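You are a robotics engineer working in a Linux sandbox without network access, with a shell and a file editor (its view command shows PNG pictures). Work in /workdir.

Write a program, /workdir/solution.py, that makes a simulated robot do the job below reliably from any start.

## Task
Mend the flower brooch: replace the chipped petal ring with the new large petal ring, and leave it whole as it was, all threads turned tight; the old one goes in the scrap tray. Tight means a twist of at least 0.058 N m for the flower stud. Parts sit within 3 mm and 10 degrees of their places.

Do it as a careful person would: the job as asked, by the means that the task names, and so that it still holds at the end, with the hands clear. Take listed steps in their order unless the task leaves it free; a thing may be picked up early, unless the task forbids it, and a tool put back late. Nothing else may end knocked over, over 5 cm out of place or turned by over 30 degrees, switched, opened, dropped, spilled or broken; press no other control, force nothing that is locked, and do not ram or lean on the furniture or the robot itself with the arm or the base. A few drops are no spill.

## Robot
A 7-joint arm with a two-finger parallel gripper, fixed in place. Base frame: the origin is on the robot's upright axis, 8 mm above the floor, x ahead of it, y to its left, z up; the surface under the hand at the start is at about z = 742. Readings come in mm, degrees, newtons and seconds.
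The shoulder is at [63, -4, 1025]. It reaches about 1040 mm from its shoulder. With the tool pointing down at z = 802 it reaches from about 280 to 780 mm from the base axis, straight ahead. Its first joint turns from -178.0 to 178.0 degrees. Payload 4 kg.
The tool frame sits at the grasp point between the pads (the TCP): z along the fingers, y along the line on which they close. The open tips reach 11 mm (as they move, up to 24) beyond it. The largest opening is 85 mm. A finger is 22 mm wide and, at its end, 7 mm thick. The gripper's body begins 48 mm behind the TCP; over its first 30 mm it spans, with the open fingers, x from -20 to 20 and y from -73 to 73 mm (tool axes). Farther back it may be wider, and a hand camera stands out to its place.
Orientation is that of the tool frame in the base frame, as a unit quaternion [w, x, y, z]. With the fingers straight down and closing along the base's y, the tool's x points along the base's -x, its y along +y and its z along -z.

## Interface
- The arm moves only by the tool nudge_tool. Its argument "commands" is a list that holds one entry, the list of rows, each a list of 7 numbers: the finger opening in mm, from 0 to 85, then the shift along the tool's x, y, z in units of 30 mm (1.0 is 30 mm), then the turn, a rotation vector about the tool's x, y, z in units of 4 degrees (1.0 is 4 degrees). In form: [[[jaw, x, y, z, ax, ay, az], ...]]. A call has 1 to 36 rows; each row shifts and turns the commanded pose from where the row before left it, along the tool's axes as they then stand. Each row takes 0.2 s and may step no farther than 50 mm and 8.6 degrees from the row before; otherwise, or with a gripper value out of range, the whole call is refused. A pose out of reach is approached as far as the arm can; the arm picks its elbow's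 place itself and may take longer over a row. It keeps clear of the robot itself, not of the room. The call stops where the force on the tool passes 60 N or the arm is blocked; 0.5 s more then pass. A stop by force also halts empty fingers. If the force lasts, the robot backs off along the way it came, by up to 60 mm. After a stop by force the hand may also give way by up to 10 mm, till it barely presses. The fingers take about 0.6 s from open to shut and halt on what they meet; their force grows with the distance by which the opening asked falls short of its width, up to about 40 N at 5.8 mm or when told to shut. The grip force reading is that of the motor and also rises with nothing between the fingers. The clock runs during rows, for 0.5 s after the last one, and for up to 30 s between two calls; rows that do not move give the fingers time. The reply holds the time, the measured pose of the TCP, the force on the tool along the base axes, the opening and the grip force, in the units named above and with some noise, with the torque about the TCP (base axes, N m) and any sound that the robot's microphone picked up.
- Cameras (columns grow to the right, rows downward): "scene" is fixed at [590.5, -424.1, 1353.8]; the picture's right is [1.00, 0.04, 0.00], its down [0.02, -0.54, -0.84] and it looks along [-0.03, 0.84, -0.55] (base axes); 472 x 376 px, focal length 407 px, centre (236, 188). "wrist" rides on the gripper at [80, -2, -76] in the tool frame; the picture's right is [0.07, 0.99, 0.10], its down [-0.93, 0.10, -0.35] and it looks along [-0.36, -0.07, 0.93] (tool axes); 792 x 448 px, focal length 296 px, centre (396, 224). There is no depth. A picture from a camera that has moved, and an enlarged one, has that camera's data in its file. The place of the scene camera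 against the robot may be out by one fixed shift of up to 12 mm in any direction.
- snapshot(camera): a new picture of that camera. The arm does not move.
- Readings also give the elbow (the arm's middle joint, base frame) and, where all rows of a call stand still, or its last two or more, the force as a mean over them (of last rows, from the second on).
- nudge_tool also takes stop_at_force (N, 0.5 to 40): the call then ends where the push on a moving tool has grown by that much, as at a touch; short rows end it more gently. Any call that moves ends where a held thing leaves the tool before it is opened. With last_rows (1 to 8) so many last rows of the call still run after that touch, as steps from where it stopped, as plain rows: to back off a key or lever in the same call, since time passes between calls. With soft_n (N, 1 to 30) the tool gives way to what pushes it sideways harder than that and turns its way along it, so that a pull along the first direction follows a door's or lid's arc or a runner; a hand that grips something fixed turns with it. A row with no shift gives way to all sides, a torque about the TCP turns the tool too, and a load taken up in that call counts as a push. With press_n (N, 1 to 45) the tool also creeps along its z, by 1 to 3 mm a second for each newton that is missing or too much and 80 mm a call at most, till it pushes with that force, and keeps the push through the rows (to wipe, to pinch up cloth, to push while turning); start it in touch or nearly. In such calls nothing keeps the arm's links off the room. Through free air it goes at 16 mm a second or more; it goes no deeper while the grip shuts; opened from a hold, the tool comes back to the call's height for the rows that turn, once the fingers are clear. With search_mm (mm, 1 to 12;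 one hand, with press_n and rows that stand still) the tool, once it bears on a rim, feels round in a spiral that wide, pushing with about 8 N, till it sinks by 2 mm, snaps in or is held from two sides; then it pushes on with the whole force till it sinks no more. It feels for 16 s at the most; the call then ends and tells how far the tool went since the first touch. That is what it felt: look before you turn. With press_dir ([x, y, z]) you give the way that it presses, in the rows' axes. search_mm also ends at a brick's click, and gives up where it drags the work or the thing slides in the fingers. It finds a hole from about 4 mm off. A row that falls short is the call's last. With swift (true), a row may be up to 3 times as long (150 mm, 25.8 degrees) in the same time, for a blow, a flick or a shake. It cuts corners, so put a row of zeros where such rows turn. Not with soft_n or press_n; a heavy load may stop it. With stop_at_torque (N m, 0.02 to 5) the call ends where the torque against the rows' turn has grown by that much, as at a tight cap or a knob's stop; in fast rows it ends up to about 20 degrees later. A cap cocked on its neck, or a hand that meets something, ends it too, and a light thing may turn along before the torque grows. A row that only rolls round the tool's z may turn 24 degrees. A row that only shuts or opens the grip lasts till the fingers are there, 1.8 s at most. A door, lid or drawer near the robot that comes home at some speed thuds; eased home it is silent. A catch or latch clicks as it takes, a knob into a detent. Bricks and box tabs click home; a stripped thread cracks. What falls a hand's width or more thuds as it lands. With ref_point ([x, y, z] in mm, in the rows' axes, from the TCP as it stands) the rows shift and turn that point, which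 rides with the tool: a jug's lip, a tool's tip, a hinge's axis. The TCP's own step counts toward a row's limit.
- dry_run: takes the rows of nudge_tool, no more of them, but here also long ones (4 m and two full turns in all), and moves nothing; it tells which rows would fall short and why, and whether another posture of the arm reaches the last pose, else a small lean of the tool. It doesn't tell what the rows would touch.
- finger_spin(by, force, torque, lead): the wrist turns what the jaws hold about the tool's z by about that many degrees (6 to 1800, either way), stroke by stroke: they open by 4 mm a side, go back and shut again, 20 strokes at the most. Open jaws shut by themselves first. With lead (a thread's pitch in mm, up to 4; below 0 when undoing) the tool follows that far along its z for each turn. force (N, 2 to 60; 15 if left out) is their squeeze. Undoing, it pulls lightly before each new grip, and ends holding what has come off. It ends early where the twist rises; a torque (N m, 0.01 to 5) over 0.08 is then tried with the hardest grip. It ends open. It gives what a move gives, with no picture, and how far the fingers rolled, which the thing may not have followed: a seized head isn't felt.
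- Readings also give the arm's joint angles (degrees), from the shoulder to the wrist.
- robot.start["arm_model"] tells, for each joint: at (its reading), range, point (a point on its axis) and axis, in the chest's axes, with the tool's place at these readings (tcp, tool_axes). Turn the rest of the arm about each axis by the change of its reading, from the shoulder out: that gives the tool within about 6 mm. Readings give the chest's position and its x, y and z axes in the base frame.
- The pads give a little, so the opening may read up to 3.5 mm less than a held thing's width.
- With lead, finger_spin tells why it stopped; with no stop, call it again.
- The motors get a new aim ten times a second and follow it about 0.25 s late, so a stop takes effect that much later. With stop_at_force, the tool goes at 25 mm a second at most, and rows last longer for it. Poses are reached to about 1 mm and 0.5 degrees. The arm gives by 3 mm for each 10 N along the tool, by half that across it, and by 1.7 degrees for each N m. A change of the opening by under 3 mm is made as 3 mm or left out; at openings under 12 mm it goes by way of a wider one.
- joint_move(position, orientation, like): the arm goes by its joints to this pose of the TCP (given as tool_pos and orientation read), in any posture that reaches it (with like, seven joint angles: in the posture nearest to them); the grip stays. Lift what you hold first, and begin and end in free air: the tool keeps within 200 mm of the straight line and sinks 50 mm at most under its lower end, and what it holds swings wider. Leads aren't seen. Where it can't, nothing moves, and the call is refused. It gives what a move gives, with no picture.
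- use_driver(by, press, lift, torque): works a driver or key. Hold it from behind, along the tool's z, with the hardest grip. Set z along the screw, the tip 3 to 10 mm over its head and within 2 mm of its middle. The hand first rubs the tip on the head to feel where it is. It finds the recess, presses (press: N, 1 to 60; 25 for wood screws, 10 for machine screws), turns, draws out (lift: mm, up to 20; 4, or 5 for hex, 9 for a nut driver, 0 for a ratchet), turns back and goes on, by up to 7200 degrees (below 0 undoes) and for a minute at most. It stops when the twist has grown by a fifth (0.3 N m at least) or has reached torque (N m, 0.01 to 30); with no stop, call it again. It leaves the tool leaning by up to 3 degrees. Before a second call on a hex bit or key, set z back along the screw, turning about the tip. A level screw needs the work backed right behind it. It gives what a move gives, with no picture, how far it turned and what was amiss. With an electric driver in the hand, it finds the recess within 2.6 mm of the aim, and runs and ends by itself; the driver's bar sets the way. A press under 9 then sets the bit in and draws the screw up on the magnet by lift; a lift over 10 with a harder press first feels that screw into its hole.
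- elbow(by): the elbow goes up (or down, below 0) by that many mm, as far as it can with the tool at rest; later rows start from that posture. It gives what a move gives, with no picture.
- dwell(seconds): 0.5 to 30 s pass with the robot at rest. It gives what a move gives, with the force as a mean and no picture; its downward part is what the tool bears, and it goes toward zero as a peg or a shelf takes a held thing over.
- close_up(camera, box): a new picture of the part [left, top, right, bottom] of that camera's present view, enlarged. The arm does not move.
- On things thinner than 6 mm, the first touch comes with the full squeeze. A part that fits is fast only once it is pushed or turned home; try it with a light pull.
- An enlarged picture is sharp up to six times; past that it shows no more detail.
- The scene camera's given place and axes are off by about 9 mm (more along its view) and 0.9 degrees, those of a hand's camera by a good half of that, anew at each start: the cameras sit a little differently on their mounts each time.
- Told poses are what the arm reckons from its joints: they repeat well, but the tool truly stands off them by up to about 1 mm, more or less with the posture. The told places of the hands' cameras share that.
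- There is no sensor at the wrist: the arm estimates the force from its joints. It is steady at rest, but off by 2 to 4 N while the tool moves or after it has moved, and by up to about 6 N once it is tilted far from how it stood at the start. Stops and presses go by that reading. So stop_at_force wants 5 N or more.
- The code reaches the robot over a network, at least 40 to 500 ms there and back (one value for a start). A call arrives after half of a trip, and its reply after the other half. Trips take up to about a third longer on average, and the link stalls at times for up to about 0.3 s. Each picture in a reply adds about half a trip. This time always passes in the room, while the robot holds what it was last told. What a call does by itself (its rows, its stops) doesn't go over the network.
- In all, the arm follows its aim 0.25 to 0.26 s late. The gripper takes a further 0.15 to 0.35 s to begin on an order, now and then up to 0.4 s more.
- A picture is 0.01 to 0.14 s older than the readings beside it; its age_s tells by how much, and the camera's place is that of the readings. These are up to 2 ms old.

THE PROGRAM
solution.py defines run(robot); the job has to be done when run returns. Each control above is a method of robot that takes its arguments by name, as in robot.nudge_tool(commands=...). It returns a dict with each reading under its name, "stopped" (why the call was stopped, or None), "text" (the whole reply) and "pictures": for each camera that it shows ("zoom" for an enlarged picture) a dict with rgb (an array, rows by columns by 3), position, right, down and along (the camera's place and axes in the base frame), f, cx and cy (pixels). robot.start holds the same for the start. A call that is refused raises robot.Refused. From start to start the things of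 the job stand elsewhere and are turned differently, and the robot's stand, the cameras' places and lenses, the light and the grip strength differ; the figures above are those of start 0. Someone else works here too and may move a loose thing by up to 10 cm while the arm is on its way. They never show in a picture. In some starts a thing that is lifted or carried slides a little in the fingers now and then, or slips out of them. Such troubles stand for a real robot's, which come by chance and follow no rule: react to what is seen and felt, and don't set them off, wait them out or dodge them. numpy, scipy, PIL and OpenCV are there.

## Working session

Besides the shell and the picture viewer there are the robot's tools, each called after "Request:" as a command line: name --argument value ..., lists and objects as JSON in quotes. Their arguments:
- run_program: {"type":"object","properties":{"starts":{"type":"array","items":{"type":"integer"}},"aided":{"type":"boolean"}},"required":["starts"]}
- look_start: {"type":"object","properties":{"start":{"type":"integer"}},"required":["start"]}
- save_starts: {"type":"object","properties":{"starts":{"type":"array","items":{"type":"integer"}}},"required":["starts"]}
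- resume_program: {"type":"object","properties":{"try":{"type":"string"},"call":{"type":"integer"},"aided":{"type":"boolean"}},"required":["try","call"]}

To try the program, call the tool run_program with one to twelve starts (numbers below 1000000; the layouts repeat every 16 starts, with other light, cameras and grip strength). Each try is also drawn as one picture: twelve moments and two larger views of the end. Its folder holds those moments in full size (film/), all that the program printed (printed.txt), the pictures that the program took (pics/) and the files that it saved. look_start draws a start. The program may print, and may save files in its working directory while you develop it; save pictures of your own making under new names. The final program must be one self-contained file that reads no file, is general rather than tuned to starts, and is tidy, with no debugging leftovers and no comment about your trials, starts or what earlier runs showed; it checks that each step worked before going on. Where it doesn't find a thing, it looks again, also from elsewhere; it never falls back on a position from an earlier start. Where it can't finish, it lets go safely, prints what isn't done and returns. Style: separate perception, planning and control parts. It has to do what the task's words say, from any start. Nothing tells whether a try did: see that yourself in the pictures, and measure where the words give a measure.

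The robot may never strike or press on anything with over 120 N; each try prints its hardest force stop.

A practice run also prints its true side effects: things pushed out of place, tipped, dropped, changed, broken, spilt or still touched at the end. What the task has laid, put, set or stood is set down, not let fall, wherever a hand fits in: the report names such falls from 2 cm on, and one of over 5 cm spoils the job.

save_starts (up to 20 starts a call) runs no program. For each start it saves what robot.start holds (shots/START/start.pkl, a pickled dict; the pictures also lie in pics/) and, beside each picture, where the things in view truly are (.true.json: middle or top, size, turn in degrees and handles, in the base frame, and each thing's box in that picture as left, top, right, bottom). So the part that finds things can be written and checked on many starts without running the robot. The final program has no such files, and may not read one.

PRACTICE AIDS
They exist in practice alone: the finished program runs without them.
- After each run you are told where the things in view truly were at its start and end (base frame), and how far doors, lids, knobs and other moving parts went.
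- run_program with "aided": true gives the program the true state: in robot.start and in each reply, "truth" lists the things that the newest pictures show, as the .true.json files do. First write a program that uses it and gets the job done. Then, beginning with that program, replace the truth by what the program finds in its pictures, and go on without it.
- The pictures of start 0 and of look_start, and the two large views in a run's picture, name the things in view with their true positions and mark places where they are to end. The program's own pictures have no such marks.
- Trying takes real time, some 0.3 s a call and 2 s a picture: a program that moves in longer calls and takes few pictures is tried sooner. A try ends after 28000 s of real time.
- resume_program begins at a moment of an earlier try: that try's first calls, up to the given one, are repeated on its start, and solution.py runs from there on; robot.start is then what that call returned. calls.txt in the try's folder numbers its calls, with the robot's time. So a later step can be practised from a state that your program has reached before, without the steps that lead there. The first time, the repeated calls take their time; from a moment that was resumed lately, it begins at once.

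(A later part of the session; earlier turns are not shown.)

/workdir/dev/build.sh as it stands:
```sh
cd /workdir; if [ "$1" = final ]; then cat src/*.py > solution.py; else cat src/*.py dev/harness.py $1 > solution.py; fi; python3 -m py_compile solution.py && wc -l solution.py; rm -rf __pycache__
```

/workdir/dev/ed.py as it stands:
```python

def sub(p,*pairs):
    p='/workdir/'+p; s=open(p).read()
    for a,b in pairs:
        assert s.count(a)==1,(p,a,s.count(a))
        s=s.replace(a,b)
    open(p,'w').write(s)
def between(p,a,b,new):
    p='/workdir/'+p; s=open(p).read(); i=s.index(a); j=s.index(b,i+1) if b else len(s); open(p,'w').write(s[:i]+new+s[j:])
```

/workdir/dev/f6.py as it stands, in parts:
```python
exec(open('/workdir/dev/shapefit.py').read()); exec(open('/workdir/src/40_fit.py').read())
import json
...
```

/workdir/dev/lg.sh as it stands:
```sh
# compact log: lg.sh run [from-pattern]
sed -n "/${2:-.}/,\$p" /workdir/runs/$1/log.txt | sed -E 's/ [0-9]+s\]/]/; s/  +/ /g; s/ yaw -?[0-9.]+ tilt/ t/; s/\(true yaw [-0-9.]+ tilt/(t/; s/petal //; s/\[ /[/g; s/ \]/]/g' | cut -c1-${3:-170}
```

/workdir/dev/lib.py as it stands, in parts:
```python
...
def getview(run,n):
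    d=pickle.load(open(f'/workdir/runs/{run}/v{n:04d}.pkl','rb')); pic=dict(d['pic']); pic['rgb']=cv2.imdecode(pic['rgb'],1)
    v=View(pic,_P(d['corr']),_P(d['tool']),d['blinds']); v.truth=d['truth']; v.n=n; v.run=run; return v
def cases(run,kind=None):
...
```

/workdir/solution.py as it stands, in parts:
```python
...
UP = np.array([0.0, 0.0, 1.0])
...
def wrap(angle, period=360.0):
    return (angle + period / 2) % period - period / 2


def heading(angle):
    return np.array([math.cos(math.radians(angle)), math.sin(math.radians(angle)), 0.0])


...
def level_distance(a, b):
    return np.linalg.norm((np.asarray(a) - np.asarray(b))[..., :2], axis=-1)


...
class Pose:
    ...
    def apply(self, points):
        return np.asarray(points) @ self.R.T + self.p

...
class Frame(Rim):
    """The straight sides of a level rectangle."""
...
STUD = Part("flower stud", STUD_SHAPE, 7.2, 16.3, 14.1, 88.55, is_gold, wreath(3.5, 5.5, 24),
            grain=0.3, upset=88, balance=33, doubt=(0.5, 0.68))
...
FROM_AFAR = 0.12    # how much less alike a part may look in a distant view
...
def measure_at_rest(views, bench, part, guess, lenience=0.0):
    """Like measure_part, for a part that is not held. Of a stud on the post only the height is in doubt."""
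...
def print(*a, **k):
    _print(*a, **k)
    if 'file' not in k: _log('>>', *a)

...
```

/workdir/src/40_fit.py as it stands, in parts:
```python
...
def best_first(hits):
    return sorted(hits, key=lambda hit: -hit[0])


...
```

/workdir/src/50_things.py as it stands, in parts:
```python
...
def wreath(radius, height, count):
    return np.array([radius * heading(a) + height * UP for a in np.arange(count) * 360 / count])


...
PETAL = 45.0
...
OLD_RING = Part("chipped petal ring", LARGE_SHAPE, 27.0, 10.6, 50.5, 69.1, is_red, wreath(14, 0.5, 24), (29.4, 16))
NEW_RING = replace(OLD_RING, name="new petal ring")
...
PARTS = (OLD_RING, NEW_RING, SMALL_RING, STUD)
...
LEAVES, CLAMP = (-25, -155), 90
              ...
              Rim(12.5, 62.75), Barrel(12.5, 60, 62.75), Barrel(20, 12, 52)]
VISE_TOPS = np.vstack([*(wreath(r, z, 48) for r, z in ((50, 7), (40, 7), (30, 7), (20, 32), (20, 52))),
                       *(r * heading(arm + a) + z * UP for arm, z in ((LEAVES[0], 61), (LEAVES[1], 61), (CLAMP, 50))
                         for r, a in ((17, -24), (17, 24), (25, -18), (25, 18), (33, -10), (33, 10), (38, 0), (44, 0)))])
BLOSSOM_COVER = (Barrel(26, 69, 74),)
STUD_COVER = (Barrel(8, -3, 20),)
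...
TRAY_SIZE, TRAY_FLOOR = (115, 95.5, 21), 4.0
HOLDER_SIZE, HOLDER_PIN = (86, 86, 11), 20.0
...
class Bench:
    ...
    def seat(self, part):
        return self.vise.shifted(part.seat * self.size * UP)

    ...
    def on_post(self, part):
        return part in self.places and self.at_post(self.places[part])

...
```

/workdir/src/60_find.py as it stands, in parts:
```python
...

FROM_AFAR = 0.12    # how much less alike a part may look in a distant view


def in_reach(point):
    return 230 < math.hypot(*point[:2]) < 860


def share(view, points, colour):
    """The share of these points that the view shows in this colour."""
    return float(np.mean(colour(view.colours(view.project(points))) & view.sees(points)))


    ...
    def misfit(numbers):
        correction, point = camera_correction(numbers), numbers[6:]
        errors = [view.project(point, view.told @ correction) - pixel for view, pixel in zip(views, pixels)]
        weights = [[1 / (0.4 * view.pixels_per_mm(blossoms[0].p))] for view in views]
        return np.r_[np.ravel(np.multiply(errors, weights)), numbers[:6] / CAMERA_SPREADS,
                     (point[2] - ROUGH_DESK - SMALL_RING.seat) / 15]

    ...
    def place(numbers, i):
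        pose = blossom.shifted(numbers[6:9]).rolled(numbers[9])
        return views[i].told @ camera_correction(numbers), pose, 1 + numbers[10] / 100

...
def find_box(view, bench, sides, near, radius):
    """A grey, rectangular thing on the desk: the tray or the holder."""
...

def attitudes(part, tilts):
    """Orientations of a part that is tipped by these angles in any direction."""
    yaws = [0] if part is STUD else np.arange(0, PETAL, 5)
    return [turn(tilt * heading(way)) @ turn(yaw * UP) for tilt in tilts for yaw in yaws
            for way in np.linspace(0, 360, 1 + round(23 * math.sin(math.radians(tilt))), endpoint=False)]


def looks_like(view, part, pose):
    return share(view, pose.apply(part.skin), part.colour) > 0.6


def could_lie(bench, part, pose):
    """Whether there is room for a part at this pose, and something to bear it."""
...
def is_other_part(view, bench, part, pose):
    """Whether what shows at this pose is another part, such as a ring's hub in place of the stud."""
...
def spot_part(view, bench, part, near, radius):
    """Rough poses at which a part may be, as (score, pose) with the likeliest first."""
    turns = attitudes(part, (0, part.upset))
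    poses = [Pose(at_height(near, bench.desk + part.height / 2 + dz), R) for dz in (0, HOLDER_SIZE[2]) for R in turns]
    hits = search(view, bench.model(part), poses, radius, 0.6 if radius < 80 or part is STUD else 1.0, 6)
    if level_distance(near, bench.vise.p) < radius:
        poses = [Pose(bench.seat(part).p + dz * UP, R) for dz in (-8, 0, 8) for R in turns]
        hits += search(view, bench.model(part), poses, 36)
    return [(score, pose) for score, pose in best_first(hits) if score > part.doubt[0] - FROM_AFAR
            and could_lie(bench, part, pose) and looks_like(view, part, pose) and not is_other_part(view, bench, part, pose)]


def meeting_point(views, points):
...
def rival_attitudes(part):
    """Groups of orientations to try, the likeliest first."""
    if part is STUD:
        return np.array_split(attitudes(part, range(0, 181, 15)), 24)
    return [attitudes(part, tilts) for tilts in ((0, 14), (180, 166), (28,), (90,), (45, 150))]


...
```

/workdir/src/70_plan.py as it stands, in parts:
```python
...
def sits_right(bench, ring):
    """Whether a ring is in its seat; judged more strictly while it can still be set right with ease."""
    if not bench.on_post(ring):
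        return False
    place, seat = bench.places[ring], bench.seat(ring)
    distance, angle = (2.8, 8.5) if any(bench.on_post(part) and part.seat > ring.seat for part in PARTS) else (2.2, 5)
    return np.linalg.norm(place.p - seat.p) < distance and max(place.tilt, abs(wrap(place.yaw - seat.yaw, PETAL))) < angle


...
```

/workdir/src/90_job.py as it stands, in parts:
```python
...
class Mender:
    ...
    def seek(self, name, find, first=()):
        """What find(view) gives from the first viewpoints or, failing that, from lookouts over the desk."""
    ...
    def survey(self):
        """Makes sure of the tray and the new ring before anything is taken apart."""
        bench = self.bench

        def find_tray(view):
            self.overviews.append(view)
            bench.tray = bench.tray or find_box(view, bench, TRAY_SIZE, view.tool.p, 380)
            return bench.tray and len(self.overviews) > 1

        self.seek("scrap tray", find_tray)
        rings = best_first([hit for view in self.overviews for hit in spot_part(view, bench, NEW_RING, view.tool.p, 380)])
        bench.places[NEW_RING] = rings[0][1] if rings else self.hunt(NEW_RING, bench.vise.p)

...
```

```bash
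cd /workdir && sh dev/lg.sh 039_start14 DROPPED 130 | grep -v "spot\|vise" | head -60
```

```text
[64] DROPPED flower stud [502.9 521.1 885.5]
[64] RECOVER
[67] meas flower [67] None None TRUE [521.0, 489.0, 755.0] t 0
[67] meas flower [67] [520. 488.7 755.1] t 0.0 [0.83] ERR [-1. -0.3 0.1] yaw -8.0 (t 0)
[70] meas flower [67, 70] [520. 488.7 754.5] t 0.0 [0.83, 0.86] ERR [-1. -0.3 -0.5] yaw -8.0 (t 0)
[70] UPRIGHT after 0
[70] >> round 0 True
[73] meas flower [73] [520.4 488.7 754.8] t 0.0 [0.89] ERR [-0.6 -0.3 -0.2] yaw -8.0 (t 0)
[76] meas flower [73, 76] [520.3 488.7 754.9] t 0.0 [0.89, 0.78] ERR [-0.7 -0.3 -0.1] yaw -8.0 (t 0)
[81] TAKE_UP flower stud
[84] meas flower [84] [520.1 488.1 786.6] t 0.0 [0.7] HELD [-0.6 0.2 17.9] tilt 0.2 w 13.9 ERR [0.1 0.1 -0.4] yaw -8.0 (t 0)
[88] DROPPED flower stud [636.5 344.8 886.]
[88] RECOVER
[91] meas flower [91] None None TRUE [710.0, 412.0, 755.0] t 0
[91] HUNT flower stud [636.2 345.4 754.9]
[99] meas flower [94] [706.1 411.7 758.2] t 0.0 [0.89] ERR [-3.9 -0.3 3.2] yaw 18.0 (t 0)
[102] meas flower [94, 102] [709. 412. 754.4] t 0.0 [0.89, 0.96] ERR [-1. 0. -0.6] yaw 18.0 (t 0)
[104] meas flower [102, 104] [708.7 411.7 756.] t 0.0 [0.96, 0.94] ERR [-1.3 -0.3 1.] yaw 18.0 (t 0)
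[107] meas flower [104, 107] [708.9 412.3 754.4] t 0.0 [0.95, 0.83] ERR [-1.1 0.3 -0.6] yaw 18.0 (t 0)
[107] UPRIGHT after 0
[107] >> round 1 True
[110] meas flower [110] [708.9 412.3 755.] t 0.0 [0.98] ERR [-1.1 0.3 -0.] yaw 18.0 (t 0)
[113] meas flower [110, 113] [709. 412.2 755.1] t 0.0 [0.98, 0.83] ERR [-1. 0.2 0.1] yaw 18.0 (t 0)
[118] TAKE_UP flower stud
[121] meas flower [121] [704.3 409.6 786.7] t 0.0 [0.74] HELD [-0.8 0.4 20.1] tilt 9.8 w 14.5 ERR [-0.7 -0.4 -1.3] yaw 18.0 (t 0)
[125] DROPPED flower stud [651.8 312. 886.8]
[125] RECOVER
[128] meas flower [128] None None TRUE [644.0, 424.0, 754.0] t 87
[128] HUNT flower stud [651.3 312.7 754.9]
[136] meas flower [130] [610.7 212.8 764.5] t 0.0 [0.58] ERR [-33.3 -211.2 10.5] yaw -4.0 (t 87)
[138] meas flower [130, 138] [609.1 227.6 761.8] t 28.5 [0.42, 0.48] ERR [-34.9 -196.4 7.8] yaw -3.8 (t 87)
[140] meas flower [138, 140] [608.8 226.8 766.9] t 28.4 [0.5, 0.5] ERR [-35.2 -197.2 12.9] yaw -3.8 (t 87)
[143] meas flower [140, 143] None None TRUE [644.0, 424.0, 754.0] t 87
[143] meas flower [130] [629.5 214.3 770.4] t 94.9 [0.46] ERR [-14.5 -209.7 16.4] yaw -16.2 (t 87)
[146] meas flower [130, 146] None None TRUE [644.0, 424.0, 754.0] t 87
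[154] meas flower [149] [606.5 212.4 760.8] t 145.5 [0.47] ERR [-37.5 -211.6 6.8] yaw -4.7 (t 87)
[156] meas flower [149, 156] [593.6 218.3 761.5] t 6.8 [0.52, 0.61] ERR [-50.4 -205.7 7.5] yaw 0.9 (t 87)
[156] meas flower [149] [581.8 218.1 749.1] t 146.3 [0.65] ERR [-62.2 -205.9 -4.9] yaw -5.4 (t 87)
[158] meas flower [149, 158] [592.1 218.8 759.3] t 3.0 [0.59, 0.69] ERR [-51.9 -205.2 5.3] yaw -4.8 (t 87)
[158] meas flower [152] [643.9 423.7 753.] t 72.2 [0.63] ERR [-0.1 -0.3 -1.] yaw -14.4 (t 87)
[160] meas flower [152, 160] [643.8 423.8 752.9] t 70.9 [0.64, 0.59] ERR [-0.2 -0.2 -1.1] yaw -15.0 (t 87)
[162] meas flower [160, 162] [643.8 423.6 754.] t 87.3 [0.7, 0.7] ERR [-0.2 -0.4 -0.] yaw 3.6 (t 87)
[165] meas flower [162, 165] [643.8 423.7 753.8] t 87.3 [0.7, 0.79] ERR [-0.2 -0.3 -0.2] yaw 3.6 (t 87)
[172] TAKE_UP flower stud
[175] meas flower [175] [647.1 416. 784.4] t 87.3 [0.78] HELD [3.3 0.4 22.7] tilt 80.1 w 14.5 ERR [-0.9 -0. -0.6] yaw 4.5 (t 88)
[175] SET_DOWN [451.6 465.1 746.8]
[179] meas flower [179] [452.8 464.5 784.3] t 88.3 [0.76] HELD [3.3 0.1 23.] tilt 80.1 w 14.5 ERR [-0.2 0.5 -1.7] yaw 5.6 (t 87)
[181] feel 0.0 -> 1.1 calls 1 F [0.2, -0.2, 2.4]
[182] feel 6 -> -0.5 calls 1 F [-0.3, 1.5, 1.3]
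[187] meas flower [187] [451. 463.5 752.7] t 88.3 [0.63] ERR [-1. 0.5 -1.3] yaw 5.6 (t 87)
[190] meas flower [187, 190] [451.2 463.4 753.4] t 88.2 [0.64, 0.78] ERR [-0.8 0.4 -0.6] yaw 5.7 (t 87)
[193] meas flower [193] [451.2 463.3 752.6] t 88.2 [0.63] ERR [-0.8 0.3 -1.4] yaw 5.6 (t 87)
[196] meas flower [193, 196] [451.3 463.1 753.6] t 88.2 [0.64, 0.78] ERR [-0.7 0.1 -0.4] yaw 5.7 (t 87)
[203] TAKE_UP flower stud
[206] meas flower [206] [449.4 466.4 785.1] t 88.2 [0.75] HELD [-4.6 -0. 21.2] tilt 79.8 w 14.5 ERR [0.4 -0.6 -0.9] yaw 4.8 (t 87)
[206] SET_DOWN [433.6 425.1 746.8]
[210] meas flower [210] [433.6 425.1 787.3] t 19.6 [0.8] HELD [-4.4 -0.1 21.2] tilt 79.8 w 14.5 ERR [-0.4 0.1 -0.7] yaw -10.5 (t 1
[213] feel 6 -> -1.0 calls 1 F [-3.4, 1.0, 2.1]
[219] meas flower [219] [433.8 421.9 754.4] t 10.2 [0.9] ERR [-1.2 -0.1 -0.6] yaw -11.4 (t 0)
[222] meas flower [219, 222] [434.1 421.8 754.6] t 5.9 [0.9, 0.65] ERR [-0.9 -0.2 -0.4] yaw -11.4 (t 0)
```

```bash
cd /workdir && cat > dev/t28.py <<'E'
exec(open('/workdir/dev/lib.py').read())
run='038_start14'
for c in cases(run,'measure'):
    t=np.array(c['truth']['flower stud']['centre'])
    if c['part'] is STUD and c['views'][0]>66 and level_distance(c['guess'].p,t)<15:
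        vs=[getview(run,n) for n in c['views']]
        r=measure_at_rest(vs,c['bench'],STUD,c['guess'],FROM_AFAR)
        print(c['views'],'before',c['result'] is not None,'now',r and (r.p-t,round(r.tilt)))
E
python3 dev/t28.py
sh dev/build.sh final; awk 'length>120{print FILENAME": "FNR": "length": "$0}' src/*.py
python3 - <<'E'
import ast,re,collections
s=open('/workdir/solution.py').read(); t=ast.parse(s)
names=set()
for n in ast.walk(t):
    if isinstance(n,(ast.FunctionDef,ast.ClassDef)): names.add(n.name)
    if isinstance(n,ast.Name) and isinstance(n.ctx,ast.Store): names.add(n.id)
    if isinstance(n,ast.Attribute) and isinstance(n.ctx,ast.Store): names.add(n.attr)
print('used once:',[n for n in names if len(re.findall(r'\b'+n+r'\b',s))<2])
for f in ast.walk(t):
    if isinstance(f,ast.FunctionDef):
        st={n.id for n in ast.walk(f) if isinstance(n,ast.Name) and isinstance(n.ctx,ast.Store)}|{a.arg for a in f.args.args}
        ld={n.id for n in ast.walk(f) if isinstance(n,ast.Name) and isinstance(n.ctx,ast.Load)}
        u=st-ld-{'_','self'}
        if u: print(f.name,u)
print(re.findall(r'.*(?:truth|open\(|pickle|trial|start \d).*',s))
E
```

```text
[70] before False now (array([-0.29,  0.37,  2.68]), 88)
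[73] before False now (array([-0.31,  0.51,  3.2 ]), 88)
1635 solution.py
src/50_things.py: 72: 121:                          for r, a in ((17, -24), (17, 24), (25, -18), (25, 18), (33, -10), (33, 10), (38, 0), (44, 0)))])
src/60_find.py: 103: 122:         if score > least and in_reach(pose.p) and share(view, pose.apply(wreath(0.35 * sides[1], 11, 24)), is_pale) > 0.5:
src/60_find.py: 150: 125:             and could_lie(bench, part, pose) and looks_like(view, part, pose) and not is_other_part(view, bench, part, pose)]
src/70_plan.py: 96: 121:         clouds += [bench.holder.apply(Frame(*HOLDER_SIZE).points - 5 * UP), bench.holder.apply(wreath(2, HOLDER_PIN, 4))]
src/70_plan.py: 207: 122:         return min(on_foot, 2 * abs(tilt - part.upset) + (0 if part is OLD_RING else 200)) + 1.5 * max(0, abs(pitch) - 30)
src/70_plan.py: 233: 121:     taken = [(place.p, other.radius) for other, place in bench.places.items()] + [(hand.p, 10) for hand in bench.mishaps]
src/70_plan.py: 256: 122:     return np.linalg.norm(place.p - seat.p) < distance and max(place.tilt, abs(wrap(place.yaw - seat.yaw, PETAL))) < angle
src/90_job.py: 93: 124:             bench.move_tray(self.seek("scrap tray", lambda view: find_box(view, bench, TRAY_SIZE, view.tool.p, 380), first))
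src/90_job.py: 160: 122:         rings = best_first([hit for view in self.overviews for hit in spot_part(view, bench, NEW_RING, view.tool.p, 380)])
used once: ['run', '__matmul__']
contour {'eye'}
hides {'eye'}
['            def misfit(trial):', '                camera, pose, size = place(trial, i)', '    trials = [(like_guess, 6, 0.03), *((turns, 6, 0.07) for turns in rival_attitudes(part))]', '    for turns, play, handicap in [(like_guess, 0.1, 0), *trials] if part is STUD else trials:']
```

```bash
cd /workdir && python3 - <<'E'
exec(open('dev/ed.py').read())
sub('src/50_things.py',
('''VISE_TOPS = np.vstack([*(wreath(r, z, 48) for r, z in ((50, 7), (40, 7), (30, 7), (20, 32), (20, 52))),
                       *(r * heading(arm + a) + z * UP for arm, z in ((LEAVES[0], 61), (LEAVES[1], 61), (CLAMP, 50))
                         for r, a in ((17, -24), (17, 24), (25, -18), (25, 18), (33, -10), (33, 10), (38, 0), (44, 0)))])
''','''VISE_ARMS = (LEAVES[0], 61), (LEAVES[1], 61), (CLAMP, 50)     # what juts out from it: bearing and height
ARM_OUTLINE = (17, -24), (17, 24), (25, -18), (25, 18), (33, -10), (33, 10), (38, 0), (44, 0)
VISE_TOPS = np.vstack([*(wreath(r, z, 48) for r, z in ((50, 7), (40, 7), (30, 7), (20, 32), (20, 52))),
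                       *(r * heading(arm + a) + z * UP for arm, z in VISE_ARMS for r, a in ARM_OUTLINE)])
'''))
sub('src/60_find.py',
('''        if score > least and in_reach(pose.p) and share(view, pose.apply(wreath(0.35 * sides[1], 11, 24)), is_pale) > 0.5:
''','''        grey = share(view, pose.apply(wreath(0.35 * sides[1], 11, 24)), is_pale) > 0.5
        if score > least and grey and in_reach(pose.p):
'''),
('''    return [(score, pose) for score, pose in best_first(hits) if score > part.doubt[0] - FROM_AFAR
            and could_lie(bench, part, pose) and looks_like(view, part, pose) and not is_other_part(view, bench, part, pose)]
''','''    return [(score, pose) for score, pose in best_first(hits)
            if score > part.doubt[0] - FROM_AFAR and could_lie(bench, part, pose)
            and looks_like(view, part, pose) and not is_other_part(view, bench, part, pose)]
'''),
('''def attitudes(part, tilts):''','''def find_tray(view, bench):
    return find_box(view, bench, TRAY_SIZE, view.tool.p, WIDE_SIGHT)


def attitudes(part, tilts):'''),
('''FROM_AFAR = 0.12    # how much less alike a part may look in a distant view
''','''FROM_AFAR = 0.12    # how much less alike a part may look in a distant view
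WIDE_SIGHT = 380.0  # how far round the hand a whole wrist picture is searched
'''),
('''    trials = [(like_guess, 6, 0.03), *((turns, 6, 0.07) for turns in rival_attitudes(part))]
    for turns, play, handicap in [(like_guess, 0.1, 0), *trials] if part is STUD else trials:
''','''    rivals = [(like_guess, 6, 0.03), *((turns, 6, 0.07) for turns in rival_attitudes(part))]
    for turns, play, handicap in [(like_guess, 0.1, 0), *rivals] if part is STUD else rivals:
'''))
sub('src/40_fit.py',('''            def misfit(trial):
                camera, pose, size = place(trial, i)''','''            def misfit(values):
                camera, pose, size = place(values, i)'''))
sub('src/70_plan.py',
('''        clouds += [bench.holder.apply(Frame(*HOLDER_SIZE).points - 5 * UP), bench.holder.apply(wreath(2, HOLDER_PIN, 4))]
''','''        clouds.append(bench.holder.apply(Frame(*HOLDER_SIZE).points - 5 * UP))
        clouds.append(bench.holder.apply(wreath(2, HOLDER_PIN, 4)))
'''),
('''        return min(on_foot, 2 * abs(tilt - part.upset) + (0 if part is OLD_RING else 200)) + 1.5 * max(0, abs(pitch) - 30)
''','''        fallen = 2 * abs(tilt - part.upset) + (0 if part is OLD_RING else 200)
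        return min(on_foot, fallen) + 1.5 * max(0, abs(pitch) - 30)
'''),
('''    taken = [(place.p, other.radius) for other, place in bench.places.items()] + [(hand.p, 10) for hand in bench.mishaps]
''','''    taken = [(place.p, other.radius) for other, place in bench.places.items()]
    taken += [(hand.p, 10) for hand in bench.mishaps]
'''),
('''    distance, angle = (2.8, 8.5) if any(bench.on_post(part) and part.seat > ring.seat for part in PARTS) else (2.2, 5)
    return np.linalg.norm(place.p - seat.p) < distance and max(place.tilt, abs(wrap(place.yaw - seat.yaw, PETAL))) < angle
''','''    covered = any(bench.on_post(part) and part.seat > ring.seat for part in PARTS)
    distance, angle = (2.8, 8.5) if covered else (2.2, 5)
    askew = max(place.tilt, abs(wrap(place.yaw - seat.yaw, PETAL)))
    return np.linalg.norm(place.p - seat.p) < distance and askew < angle
'''))
sub('src/90_job.py',
('lambda view: find_box(view, bench, TRAY_SIZE, view.tool.p, 380), first))','lambda view: find_tray(view, bench), first))'),
('''        def find_tray(view):
            self.overviews.append(view)
            bench.tray = bench.tray or find_box(view, bench, TRAY_SIZE, view.tool.p, 380)
''','''        def take_in(view):
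            self.overviews.append(view)
            bench.tray = bench.tray or find_tray(view, bench)
'''),
('''        self.seek("scrap tray", find_tray)
        rings = best_first([hit for view in self.overviews for hit in spot_part(view, bench, NEW_RING, view.tool.p, 380)])
        bench.places[NEW_RING] = rings[0][1] if rings else''','''        self.seek("scrap tray", take_in)
        rings = [hit for view in self.overviews for hit in spot_part(view, bench, NEW_RING, view.tool.p, WIDE_SIGHT)]
        bench.places[NEW_RING] = best_first(rings)[0][1] if rings else'''))
E
sh dev/build.sh final; awk 'length>120{print FILENAME": "FNR": "length}' src/*.py; rm -rf old/src_v3; cp -r src old/src_v3; cp solution.py old/solution_v3.py; python3 -c "exec(open('solution.py').read()); print(VISE_TOPS.shape)"; md5sum solution.py
```

```text
1648 solution.py
(264, 3)
4ae074662c5c2e842a6bc7b25e6b3e53  solution.py
```

Request:
run_program --starts '[1004,1005,1006,1007,1008,1009,1010,1011,1012,1013,1014,1015]'

```text
start 1004: the program ran to its end; ended at 870 s after 320 calls; force stops 0; side effects: none; picture: runs/040_start1004/film.png
truly, at the start (base frame, mm): brooch vise middle [497.0, 170.0, 794.0], turned -92.0 degrees; large petal ring middle [603.0, 78.0, 767.0], turned 32.0 degrees; small petal ring middle [497.0, 170.0, 827.0], turned -92.0 degrees; flower stud middle [497.0, 170.0, 840.0], turned 85.0 degrees; chipped petal ring middle [497.0, 170.0, 820.0], turned -92.0 degrees; brooch scrap top [346.0, 380.0, 755.0], turned -29.0 degrees; scrap tray middle [346.0, 380.0, 762.0], turned -29.0 degrees; petal holder middle [651.0, 74.0, 759.0], turned -51.0 degrees
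truly, at the end (base frame, mm): brooch vise middle [497.0, 170.0, 794.0], turned -92.0 degrees; large petal ring middle [496.0, 170.0, 820.0], turned 43.0 degrees; small petal ring middle [496.0, 170.0, 827.0], turned 177.0 degrees; flower stud middle [497.0, 170.0, 839.0], turned -97.0 degrees; chipped petal ring middle [346.0, 379.0, 760.0], turned -68.0 degrees; brooch scrap top [346.0, 380.0, 755.0], turned -29.0 degrees; petal holder middle [651.0, 74.0, 759.0], turned -51.0 degrees; scrap tray middle [346.0, 380.0, 762.0], turned -29.0 degrees; leaflet middle [885.0, 339.0, 945.0], turned -50.0 degrees
truly, parts that move: label printer print button slides from 0 (shut) to 2 (open) mm: -0 at the start, -0 to -0 on the way, -0 at the end; label printer power button slides from 0 (shut) to 2 (open) mm: -0 at the start, -0 to -0 on the way, -0 at the end; code scanner power button slides from 0 (shut) to 2 (open) mm: -0 at the start, -0 to -0 on the way, -0 at the end; label printer lid turns from 0 (shut) to 100 (open) degrees: -0 at the start, -0 to -0 on the way, -0 at the end
Trying again: a part slipped from the fingers.
Trying again: a part slipped from the fingers.
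The brooch is mended and the chipped ring is in the scrap tray.

start 1005: the program ran to its end; ended at 1044 s after 327 calls; force stops 0; side effects: none; picture: runs/040_start1005/film.png
truly, at the start (base frame, mm): brooch vise middle [612.0, 333.0, 798.0], turned -18.0 degrees; large petal ring middle [676.0, 132.0, 769.0], turned -8.0 degrees; small petal ring middle [612.0, 333.0, 831.0], turned -18.0 degrees; flower stud middle [612.0, 333.0, 844.0], turned -18.0 degrees; chipped petal ring middle [612.0, 333.0, 824.0], turned -18.0 degrees; brooch scrap top [437.0, 470.0, 757.0], turned -26.0 degrees; scrap tray middle [437.0, 470.0, 764.0], turned -26.0 degrees
truly, at the end (base frame, mm): brooch vise middle [612.0, 333.0, 798.0], turned -18.0 degrees; large petal ring middle [612.0, 334.0, 824.0], turned 26.0 degrees; small petal ring middle [612.0, 333.0, 831.0], turned -19.0 degrees; flower stud middle [612.0, 333.0, 844.0], turned -127.0 degrees; chipped petal ring middle [439.0, 470.0, 763.0], turned 97.0 degrees; brooch scrap top [437.0, 470.0, 757.0], turned -26.0 degrees; petal holder middle [703.0, 181.0, 762.0], turned -74.0 degrees; scrap tray middle [437.0, 470.0, 764.0], turned -26.0 degrees; label printer print button middle [843.0, 562.0, 841.0], slid to -0.0 (shut 0.0, open 2.0); leaflet middle [960.0, 406.0, 948.0], turned -52.0 degrees; label printer power button middle [801.0, 616.0, 841.0], slid to -0.0 (shut 0.0, open 2.0); label printer middle [837.0, 600.0, 796.0], turned -52.0 degrees; label printer lid middle [881.0, 634.0, 851.0], turned to -0.0 degrees (shut 0.0, open 100.0)
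truly, parts that move: label printer power button slides from 0 (shut) to 2 (open) mm: -0 at the start, -0 to -0 on the way, -0 at the end; label printer lid turns from 0 (shut) to 100 (open) degrees: -0 at the start, -0 to -0 on the way, -0 at the end; code scanner power button slides from 0 (shut) to 2 (open) mm: -0 at the start, -0 to -0 on the way, -0 at the end; label printer print button slides from 0 (shut) to 2 (open) mm: -0 at the start, -0 to -0 on the way, -0 at the end; seal embosser handle turns from 0 (shut) to 18 (open) degrees: -0 at the start, -0 to -0 on the way, -0 at the end
The brooch is mended and the chipped ring is in the scrap tray.

start 1006: the program ran to its end; ended at 852 s after 280 calls; force stops 0; side effects: none; picture: runs/040_start1006/film.png
truly, at the start (base frame, mm): brooch vise middle [558.0, 407.0, 791.0], turned -89.0 degrees; large petal ring middle [593.0, 219.0, 763.0], turned -155.0 degrees; small petal ring middle [558.0, 407.0, 824.0], turned -89.0 degrees; flower stud middle [558.0, 407.0, 837.0], turned 159.0 degrees; chipped petal ring middle [558.0, 407.0, 817.0], turned -89.0 degrees; brooch scrap top [345.0, 539.0, 751.0], turned -24.0 degrees; scrap tray middle [345.0, 539.0, 758.0], turned -24.0 degrees
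truly, at the end (base frame, mm): brooch vise middle [558.0, 407.0, 791.0], turned -89.0 degrees; large petal ring middle [558.0, 408.0, 816.0], turned -133.0 degrees; small petal ring middle [558.0, 407.0, 824.0], turned -89.0 degrees; flower stud middle [558.0, 407.0, 836.0], turned -49.0 degrees; chipped petal ring middle [345.0, 540.0, 756.0], turned -102.0 degrees; brooch scrap top [345.0, 539.0, 751.0], turned -24.0 degrees; petal holder middle [593.0, 185.0, 755.0], turned -12.0 degrees; label printer print button middle [751.0, 647.0, 835.0], slid to -0.0 (shut 0.0, open 2.0); scrap tray middle [345.0, 539.0, 758.0], turned -24.0 degrees; label printer power button middle [706.0, 698.0, 835.0], slid to -0.0 (shut 0.0, open 2.0); leaflet middle [892.0, 511.0, 942.0], turned -51.0 degrees; label printer middle [743.0, 684.0, 790.0], turned -48.0 degrees; label printer lid middle [784.0, 721.0, 845.0], turned to -0.0 degrees (shut 0.0, open 100.0); label roll middle [783.0, 720.0, 792.0], turned -138.0 degrees; tape roll middle [887.0, 579.0, 1230.0], turned -48.0 degrees
truly, parts that move: label printer print button slides from 0 (shut) to 2 (open) mm: -0 at the start, -0 to -0 on the way, -0 at the end; label printer power button slides from 0 (shut) to 2 (open) mm: -0 at the start, -0 to -0 on the way, -0 at the end; label printer lid turns from 0 (shut) to 100 (open) degrees: -0 at the start, -0 to -0 on the way, -0 at the end; code scanner power button slides from 0 (shut) to 2 (open) mm: -0 at the start, -0 to -0 on the way, -0 at the end; seal embosser handle turns from 0 (shut) to 18 (open) degrees: -0 at the start, -0 to -0 on the way, -0 at the end
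The brooch is mended and the chipped ring is in the scrap tray.

start 1007: the program ran to its end; ended at 805 s after 272 calls; force stops 0; side effects: none; picture: runs/040_start1007/film.png
truly, at the start (base frame, mm): brooch vise middle [492.0, 514.0, 796.0], turned -35.0 degrees; large petal ring middle [580.0, 375.0, 767.0], turned -68.0 degrees; small petal ring middle [492.0, 514.0, 829.0], turned -35.0 degrees; flower stud middle [492.0, 514.0, 842.0], turned -35.0 degrees; chipped petal ring middle [492.0, 514.0, 822.0], turned -35.0 degrees; brooch scrap top [334.0, 609.0, 755.0], turned -27.0 degrees; scrap tray middle [334.0, 609.0, 762.0], turned -27.0 degrees; petal holder middle [585.0, 355.0, 759.0], turned -34.0 degrees
truly, at the end (base frame, mm): brooch vise middle [492.0, 514.0, 796.0], turned -35.0 degrees; large petal ring middle [492.0, 514.0, 822.0], turned -35.0 degrees; small petal ring middle [492.0, 514.0, 829.0], turned -35.0 degrees; flower stud middle [492.0, 514.0, 842.0], turned -59.0 degrees; chipped petal ring middle [334.0, 610.0, 760.0], turned 52.0 degrees; brooch scrap top [334.0, 609.0, 755.0], turned -27.0 degrees; scrap tray middle [334.0, 609.0, 762.0], turned -27.0 degrees; petal holder middle [585.0, 355.0, 759.0], turned -34.0 degrees; label printer print button middle [674.0, 813.0, 838.0], slid to -0.0 (shut 0.0, open 2.0); leaflet middle [828.0, 682.0, 945.0], turned -38.0 degrees; label printer power button middle [621.0, 855.0, 839.0], slid to -0.0 (shut 0.0, open 2.0); label printer middle [660.0, 848.0, 793.0], turned -38.0 degrees
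truly, parts that move: label printer print button slides from 0 (shut) to 2 (open) mm: -0 at the start, -0 to -0 on the way, -0 at the end; label printer power button slides from 0 (shut) to 2 (open) mm: -0 at the start, -0 to -0 on the way, -0 at the end; label printer lid turns from 0 (shut) to 100 (open) degrees: -0 at the start, -0 to -0 on the way, -0 at the end; code scanner power button slides from 0 (shut) to 2 (open) mm: -0 at the start, -0 to -0 on the way, -0 at the end; seal embosser handle turns from 0 (shut) to 18 (open) degrees: -0 at the start, -0 to -0 on the way, -0 at the end
The brooch is mended and the chipped ring is in the scrap tray.

start 1008: the program ran to its end; ended at 845 s after 287 calls; force stops 0; side effects: none; picture: runs/040_start1008/film.png
truly, at the start (base frame, mm): brooch vise middle [583.0, 286.0, 785.0], turned -34.0 degrees; large petal ring middle [731.0, 163.0, 758.0], turned -21.0 degrees; small petal ring middle [583.0, 286.0, 818.0], turned -34.0 degrees; flower stud middle [583.0, 286.0, 830.0], turned -179.0 degrees; chipped petal ring middle [583.0, 286.0, 810.0], turned -34.0 degrees; brooch scrap top [389.0, 403.0, 746.0], turned -59.0 degrees; scrap tray middle [389.0, 403.0, 753.0], turned -59.0 degrees
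truly, at the end (base frame, mm): brooch vise middle [583.0, 285.0, 785.0], turned -34.0 degrees; large petal ring middle [583.0, 285.0, 810.0], turned 11.0 degrees; small petal ring middle [583.0, 285.0, 817.0], turned -34.0 degrees; flower stud middle [583.0, 285.0, 829.0], turned 13.0 degrees; chipped petal ring middle [389.0, 403.0, 751.0], turned 67.0 degrees; brooch scrap top [389.0, 403.0, 746.0], turned -59.0 degrees; petal holder middle [716.0, 182.0, 750.0], turned -21.0 degrees; scrap tray middle [389.0, 403.0, 753.0], turned -59.0 degrees; leaflet middle [927.0, 444.0, 937.0], turned -46.0 degrees; label printer print button middle [798.0, 594.0, 830.0], slid to -0.0 (shut 0.0, open 2.0); label printer power button middle [749.0, 641.0, 830.0], slid to -0.0 (shut 0.0, open 2.0)
truly, parts that move: label printer print button slides from 0 (shut) to 2 (open) mm: -0 at the start, -0 to -0 on the way, -0 at the end; label printer power button slides from 0 (shut) to 2 (open) mm: -0 at the start, -0 to -0 on the way, -0 at the end; label printer lid turns from 0 (shut) to 100 (open) degrees: -0 at the start, -0 to -0 on the way, -0 at the end; code scanner power button slides from 0 (shut) to 2 (open) mm: -0 at the start, -0 to -0 on the way, -0 at the end
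The brooch is mended and the chipped ring is in the scrap tray.

start 1009: the program ran to its end; ended at 842 s after 275 calls; force stops 0; side effects: none; picture: runs/040_start1009/film.png
truly, at the start (base frame, mm): brooch vise middle [501.0, 263.0, 802.0], turned -77.0 degrees; large petal ring middle [698.0, 138.0, 775.0], turned 53.0 degrees; small petal ring middle [501.0, 263.0, 836.0], turned -77.0 degrees; flower stud middle [501.0, 263.0, 848.0], turned -77.0 degrees; chipped petal ring middle [501.0, 263.0, 828.0], turned -77.0 degrees; brooch scrap top [383.0, 412.0, 762.0], turned -70.0 degrees; petal holder middle [684.0, 149.0, 767.0], turned -25.0 degrees
truly, at the end (base frame, mm): brooch vise middle [501.0, 263.0, 802.0], turned -77.0 degrees; large petal ring middle [501.0, 263.0, 828.0], turned 58.0 degrees; small petal ring middle [501.0, 263.0, 836.0], turned -77.0 degrees; flower stud middle [501.0, 263.0, 848.0], turned -123.0 degrees; chipped petal ring middle [387.0, 411.0, 767.0], turned 42.0 degrees; brooch scrap top [383.0, 412.0, 762.0], turned -70.0 degrees; scrap tray middle [383.0, 412.0, 769.0], turned -70.0 degrees; petal holder middle [684.0, 149.0, 767.0], turned -25.0 degrees
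truly, parts that move: label printer print button slides from 0 (shut) to 2 (open) mm: -0 at the start, -0 to -0 on the way, -0 at the end; label printer power button slides from 0 (shut) to 2 (open) mm: -0 at the start, -0 to -0 on the way, -0 at the end; label printer lid turns from 0 (shut) to 100 (open) degrees: -0 at the start, -0 to -0 on the way, -0 at the end; code scanner power button slides from 0 (shut) to 2 (open) mm: -0 at the start, -0 to -0 on the way, -0 at the end; seal embosser handle turns from 0 (shut) to 18 (open) degrees: -0 at the start, -0 to -0 on the way, -0 at the end; earring drawer slides from 0 (shut) to 392 (open) mm: 0 at the start, 0 to 0 on the way, 0 at the end
The brooch is mended and the chipped ring is in the scrap tray.

start 1010: the program ran to its end; ended at 862 s after 295 calls; force stops 0; side effects: none; picture: runs/040_start1010/film.png
truly, at the start (base frame, mm): brooch vise middle [505.0, 460.0, 797.0], turned -15.0 degrees; large petal ring middle [562.0, 294.0, 770.0], turned -41.0 degrees; small petal ring middle [505.0, 460.0, 829.0], turned -15.0 degrees; flower stud middle [505.0, 460.0, 841.0], turned 137.0 degrees; chipped petal ring middle [505.0, 460.0, 821.0], turned -15.0 degrees; brooch scrap top [235.0, 539.0, 758.0], turned -18.0 degrees; petal holder middle [563.0, 326.0, 762.0], turned -44.0 degrees
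truly, at the end (base frame, mm): brooch vise middle [505.0, 460.0, 797.0], turned -16.0 degrees; large petal ring middle [506.0, 460.0, 821.0], turned -16.0 degrees; small petal ring middle [506.0, 460.0, 829.0], turned -15.0 degrees; flower stud middle [505.0, 460.0, 840.0], turned 51.0 degrees; chipped petal ring middle [236.0, 540.0, 763.0], turned 137.0 degrees; brooch scrap top [235.0, 539.0, 758.0], turned -18.0 degrees; petal holder middle [563.0, 326.0, 762.0], turned -44.0 degrees; leaflet middle [776.0, 604.0, 949.0], turned -41.0 degrees; label printer print button middle [642.0, 743.0, 842.0], slid to -0.0 (shut 0.0, open 2.0); scrap tray middle [235.0, 539.0, 765.0], turned -18.0 degrees; label printer power button middle [589.0, 787.0, 842.0], slid to -0.0 (shut 0.0, open 2.0); label printer middle [628.0, 778.0, 797.0], turned -40.0 degrees; label printer lid middle [664.0, 821.0, 852.0], turned to -0.0 degrees (shut 0.0, open 100.0); tape roll middle [785.0, 693.0, 1237.0], turned -41.0 degrees
truly, parts that move: label printer print button slides from 0 (shut) to 2 (open) mm: -0 at the start, -0 to -0 on the way, -0 at the end; label printer power button slides from 0 (shut) to 2 (open) mm: -0 at the start, -0 to -0 on the way, -0 at the end; label printer lid turns from 0 (shut) to 100 (open) degrees: -0 at the start, -0 to -0 on the way, -0 at the end; code scanner power button slides from 0 (shut) to 2 (open) mm: -0 at the start, -0 to -0 on the way, -0 at the end; seal embosser handle turns from 0 (shut) to 18 (open) degrees: -0 at the start, -0 to -0 on the way, -0 at the end
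The brooch is mended and the chipped ring is in the scrap tray.

start 1011: the program ran to its end; ended at 795 s after 287 calls; force stops 0; side effects: none; picture: runs/040_start1011/film.png
truly, at the start (base frame, mm): brooch vise middle [551.0, 179.0, 796.0], turned -81.0 degrees; large petal ring middle [659.0, 94.0, 758.0], turned -36.0 degrees; small petal ring middle [551.0, 179.0, 828.0], turned -81.0 degrees; flower stud middle [551.0, 179.0, 840.0], turned -81.0 degrees; chipped petal ring middle [551.0, 179.0, 821.0], turned -81.0 degrees; brooch scrap top [487.0, 373.0, 757.0], turned -31.0 degrees
truly, at the end (base frame, mm): brooch vise middle [551.0, 179.0, 796.0], turned -81.0 degrees; large petal ring middle [551.0, 179.0, 821.0], turned -37.0 degrees; small petal ring middle [550.0, 180.0, 828.0], turned -76.0 degrees; flower stud middle [551.0, 179.0, 840.0], turned -173.0 degrees; chipped petal ring middle [488.0, 374.0, 762.0], turned 82.0 degrees; brooch scrap top [487.0, 373.0, 757.0], turned -31.0 degrees; scrap tray middle [487.0, 373.0, 764.0], turned -31.0 degrees; petal holder middle [760.0, 62.0, 761.0], turned -40.0 degrees; leaflet middle [935.0, 293.0, 948.0], turned -54.0 degrees; label printer print button middle [848.0, 470.0, 841.0], slid to -0.0 (shut 0.0, open 2.0)
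truly, parts that move: label printer print button slides from 0 (shut) to 2 (open) mm: -0 at the start, -0 to -0 on the way, -0 at the end; label printer lid turns from 0 (shut) to 100 (open) degrees: -0 at the start, -0 to -0 on the way, -0 at the end; label printer power button slides from 0 (shut) to 2 (open) mm: -0 at the start, -0 to -0 on the way, -0 at the end; seal embosser handle turns from 0 (shut) to 18 (open) degrees: -0 at the start, -0 to -0 on the way, -0 at the end
The brooch is mended and the chipped ring is in the scrap tray.

start 1012: the program ran to its end; ended at 772 s after 268 calls; force stops 0; side effects: none; picture: runs/040_start1012/film.png
truly, at the start (base frame, mm): brooch vise middle [511.0, 437.0, 795.0], turned -91.0 degrees; large petal ring middle [647.0, 244.0, 768.0], turned -29.0 degrees; small petal ring middle [511.0, 437.0, 828.0], turned -91.0 degrees; flower stud middle [511.0, 437.0, 840.0], turned -91.0 degrees; chipped petal ring middle [511.0, 437.0, 820.0], turned -91.0 degrees; brooch scrap top [331.0, 502.0, 755.0], turned -55.0 degrees; petal holder middle [646.0, 258.0, 760.0], turned -35.0 degrees
truly, at the end (base frame, mm): brooch vise middle [511.0, 437.0, 795.0], turned -91.0 degrees; large petal ring middle [511.0, 437.0, 820.0], turned -1.0 degrees; small petal ring middle [512.0, 437.0, 828.0], turned -91.0 degrees; flower stud middle [511.0, 437.0, 840.0], turned -16.0 degrees; chipped petal ring middle [331.0, 503.0, 761.0], turned 47.0 degrees; brooch scrap top [331.0, 502.0, 755.0], turned -55.0 degrees; scrap tray middle [331.0, 502.0, 762.0], turned -55.0 degrees; petal holder middle [646.0, 258.0, 760.0], turned -35.0 degrees; label printer print button middle [701.0, 722.0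, 839.0], slid to -0.0 (shut 0.0, open 2.0); leaflet middle [851.0, 596.0, 946.0], turned -39.0 degrees; label printer power button middle [648.0, 764.0, 839.0], slid to -0.0 (shut 0.0, open 2.0); label printer middle [687.0, 757.0, 794.0], turned -39.0 degrees; label printer lid middle [722.0, 800.0, 849.0], turned to -0.0 degrees (shut 0.0, open 100.0)
truly, parts that move: label printer print button slides from 0 (shut) to 2 (open) mm: -0 at the start, -0 to -0 on the way, -0 at the end; label printer power button slides from 0 (shut) to 2 (open) mm: -0 at the start, -0 to -0 on the way, -0 at the end; label printer lid turns from 0 (shut) to 100 (open) degrees: -0 at the start, -0 to -0 on the way, -0 at the end
The brooch is mended and the chipped ring is in the scrap tray.

start 1013: the program ran to its end; ended at 1070 s after 446 calls; force stops 0; side effects: none; picture: runs/040_start1013/film.png
truly, at the start (base frame, mm): brooch vise middle [536.0, 334.0, 797.0], turned -7.0 degrees; large petal ring middle [721.0, 127.0, 769.0], turned -86.0 degrees; small petal ring middle [536.0, 334.0, 830.0], turned -7.0 degrees; flower stud middle [536.0, 334.0, 841.0], turned -7.0 degrees; chipped petal ring middle [536.0, 334.0, 822.0], turned -7.0 degrees; brooch scrap top [497.0, 531.0, 757.0], turned -55.0 degrees; scrap tray middle [497.0, 531.0, 764.0], turned -55.0 degrees
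truly, at the end (base frame, mm): brooch vise middle [536.0, 334.0, 797.0], turned -7.0 degrees; large petal ring middle [536.0, 334.0, 822.0], turned -52.0 degrees; small petal ring middle [536.0, 334.0, 830.0], turned -7.0 degrees; flower stud middle [621.0, 299.0, 761.0], turned -16.0 degrees; chipped petal ring middle [497.0, 529.0, 763.0], turned 137.0 degrees; brooch scrap top [497.0, 531.0, 757.0], turned -55.0 degrees; petal holder middle [733.0, 157.0, 762.0], turned -53.0 degrees; scrap tray middle [497.0, 531.0, 764.0], turned -55.0 degrees; leaflet middle [1000.0, 489.0, 948.0], turned -47.0 degrees
truly, parts that move: label printer power button slides from 0 (shut) to 2 (open) mm: -0 at the start, -0 to -0 on the way, -0 at the end; code scanner power button slides from 0 (shut) to 2 (open) mm: -0 at the start, -0 to -0 on the way, -0 at the end; seal embosser handle turns from 0 (shut) to 18 (open) degrees: -0 at the start, -0 to -0 on the way, -0 at the end; label printer lid turns from 0 (shut) to 100 (open) degrees: -0 at the start, -0 to -0 on the way, -0 at the end
Trying again: a part slipped from the fingers.
Trying again: something is in the way at the flower stud.
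Trying again: something is in the way at the flower stud.
Trying again: something is in the way at the flower stud.
Trying again: something is in the way at the flower stud.
Trying again: something is in the way at the flower stud.
Trying again: something is in the way at the flower stud.
Trying again: something is in the way at the flower stud.
Trying again: something is in the way at the flower stud.
Trying again: something is in the way at the flower stud.
Trying again: something is in the way at the flower stud.
Trying again: something is in the way at the flower stud.
Stopped, as something is in the way at the flower stud. Not done: the stud is not screwed tight.

start 1014: the program ran to its end; ended at 868 s after 298 calls; force stops 0; side effects: none; picture: runs/040_start1014/film.png
truly, at the start (base frame, mm): brooch vise middle [574.0, 362.0, 797.0], turned -95.0 degrees; large petal ring middle [689.0, 327.0, 761.0], turned 143.0 degrees; small petal ring middle [574.0, 362.0, 829.0], turned -95.0 degrees; flower stud middle [574.0, 362.0, 841.0], turned -95.0 degrees; chipped petal ring middle [574.0, 362.0, 822.0], turned -95.0 degrees; brooch scrap top [497.0, 586.0, 759.0], turned -54.0 degrees
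truly, at the end (base frame, mm): brooch vise middle [574.0, 362.0, 797.0], turned -95.0 degrees; large petal ring middle [574.0, 361.0, 822.0], turned -95.0 degrees; small petal ring middle [574.0, 361.0, 829.0], turned -95.0 degrees; flower stud middle [574.0, 362.0, 841.0], turned -41.0 degrees; chipped petal ring middle [498.0, 583.0, 765.0], turned -22.0 degrees; brooch scrap top [497.0, 586.0, 759.0], turned -54.0 degrees; petal holder middle [787.0, 290.0, 763.0], turned -21.0 degrees; scrap tray middle [497.0, 586.0, 766.0], turned -54.0 degrees
truly, parts that move: label printer print button slides from 0 (shut) to 2 (open) mm: -0 at the start, -0 to -0 on the way, -0 at the end; label printer power button slides from 0 (shut) to 2 (open) mm: -0 at the start, -0 to -0 on the way, -0 at the end; label printer lid turns from 0 (shut) to 100 (open) degrees: -0 at the start, -0 to -0 on the way, -0 at the end
The brooch is mended and the chipped ring is in the scrap tray.

start 1015: the program ran to its end; ended at 836 s after 289 calls; force stops 0; side effects: none; picture: runs/040_start1015/film.png
truly, at the start (base frame, mm): brooch vise middle [456.0, 444.0, 792.0], turned -78.0 degrees; large petal ring middle [544.0, 281.0, 764.0], turned -5.0 degrees; small petal ring middle [456.0, 444.0, 826.0], turned -78.0 degrees; flower stud middle [456.0, 444.0, 839.0], turned -78.0 degrees; chipped petal ring middle [456.0, 444.0, 818.0], turned -78.0 degrees; brooch scrap top [265.0, 520.0, 751.0], turned -48.0 degrees; scrap tray middle [265.0, 520.0, 758.0], turned -48.0 degrees; petal holder middle [563.0, 306.0, 756.0], turned -46.0 degrees
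truly, at the end (base frame, mm): brooch vise middle [456.0, 444.0, 792.0], turned -78.0 degrees; large petal ring middle [457.0, 444.0, 818.0], turned 57.0 degrees; small petal ring middle [457.0, 444.0, 826.0], turned -78.0 degrees; flower stud middle [456.0, 444.0, 839.0], turned 19.0 degrees; chipped petal ring middle [270.0, 519.0, 757.0], turned -13.0 degrees; brooch scrap top [265.0, 520.0, 751.0], turned -48.0 degrees; petal holder middle [563.0, 306.0, 756.0], turned -46.0 degrees; scrap tray middle [265.0, 520.0, 758.0], turned -48.0 degrees; label printer print button middle [631.0, 722.0, 835.0], slid to -0.0 (shut 0.0, open 2.0); label printer power button middle [578.0, 765.0, 835.0], slid to -0.0 (shut 0.0, open 2.0); leaflet middle [789.0, 604.0, 942.0], turned -41.0 degrees; label printer middle [617.0, 757.0, 790.0], turned -39.0 degrees; label printer lid middle [652.0, 800.0, 845.0], turned to -0.0 degrees (shut 0.0, open 100.0)
truly, parts that move: label printer print button slides from 0 (shut) to 2 (open) mm: -0 at the start, -0 to -0 on the way, -0 at the end; label printer power button slides from 0 (shut) to 2 (open) mm: -0 at the start, -0 to -0 on the way, -0 at the end; label printer lid turns from 0 (shut) to 100 (open) degrees: -0 at the start, -0 to -0 on the way, -0 at the end
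The brooch is mended and the chipped ring is in the scrap tray.
```

```bash
cd /workdir && cat dev/sh.py dev/state.py; ls runs/040_start1013 runs/040_start1013/pics | head -20; ls runs/040_start1013/pics | wc -l; sed -n '60,300p' runs/040_start1013/calls.txt | cut -c1-110 | awk 'NR<4 || /spin|dwell|stop/' | head -60
```

```text
import sys,cv2,numpy as np,glob
run=sys.argv[1]; ims=[]
for n in sys.argv[2:]:
    f=glob.glob(f'/workdir/runs/{run}/pics/{int(n):03d}_*.png')[0]
    im=cv2.imread(f); s=330/max(im.shape[:2]); im=cv2.resize(im,None,fx=s,fy=s,interpolation=cv2.INTER_AREA)
    c=np.zeros((330,330,3),np.uint8); c[:im.shape[0],:im.shape[1]]=im; cv2.putText(c,n,(4,18),0,0.6,(255,255,255),2); ims.append(c)
while len(ims)%4: ims.append(np.zeros_like(ims[0]))
cv2.imwrite('/workdir/pics/m.png',np.vstack([np.hstack(ims[i:i+4]) for i in range(0,len(ims),4)]))
# prints python source that rebuilds the Mender's knowledge at a call of a run
exec(open('/workdir/dev/lib.py').read())
r,n=sys.argv[1],int(sys.argv[2])
c=[c for c in cases(r) if max(c['views'])<=n and c['kind']!='free'][-1]; v=getview(r,c['views'][-1]); corr=v.told.inverse()@v.camera; b=c['bench']
f=lambda p:'None' if p is None else 'camera_correction(np.array(%s))'%np.r_[p.p,turn_vector(p.R)].round(3).tolist()
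print(f'''
def _restore(robot):
    m=Mender(_Robot(robot)); _S['m']=m
    m.eyes.correction={f(corr)}
    m.bench=Bench({b.size},{f(b.vise)},{f(b.tray)},{f(b.holder)})
    m.bench.places={{{", ".join(f"PARTS[{PARTS.index(k)}]: {f(p)}" for k,p in b.places.items())}}}
    return m
''')
runs/040_start1013:
calls.txt
film
film.png
pics
printed.txt
solution.py

runs/040_start1013/pics:
000_scene.json
000_scene.png
000_wrist.json
000_wrist.png
002_wrist.json
002_wrist.png
004_scene.json
004_scene.png
007_wrist.json
007_wrist.png
009_zoom.json
254
60 149.4 s nudge_tool
61 149.6 s close_up
62 151.6 s close_up
106 289.1 s finger_spin
120 373.2 s finger_spin
133 453.8 s finger_spin
138 472.9 s dwell
274 689.7 s dwell
289 721.6 s dwell
```

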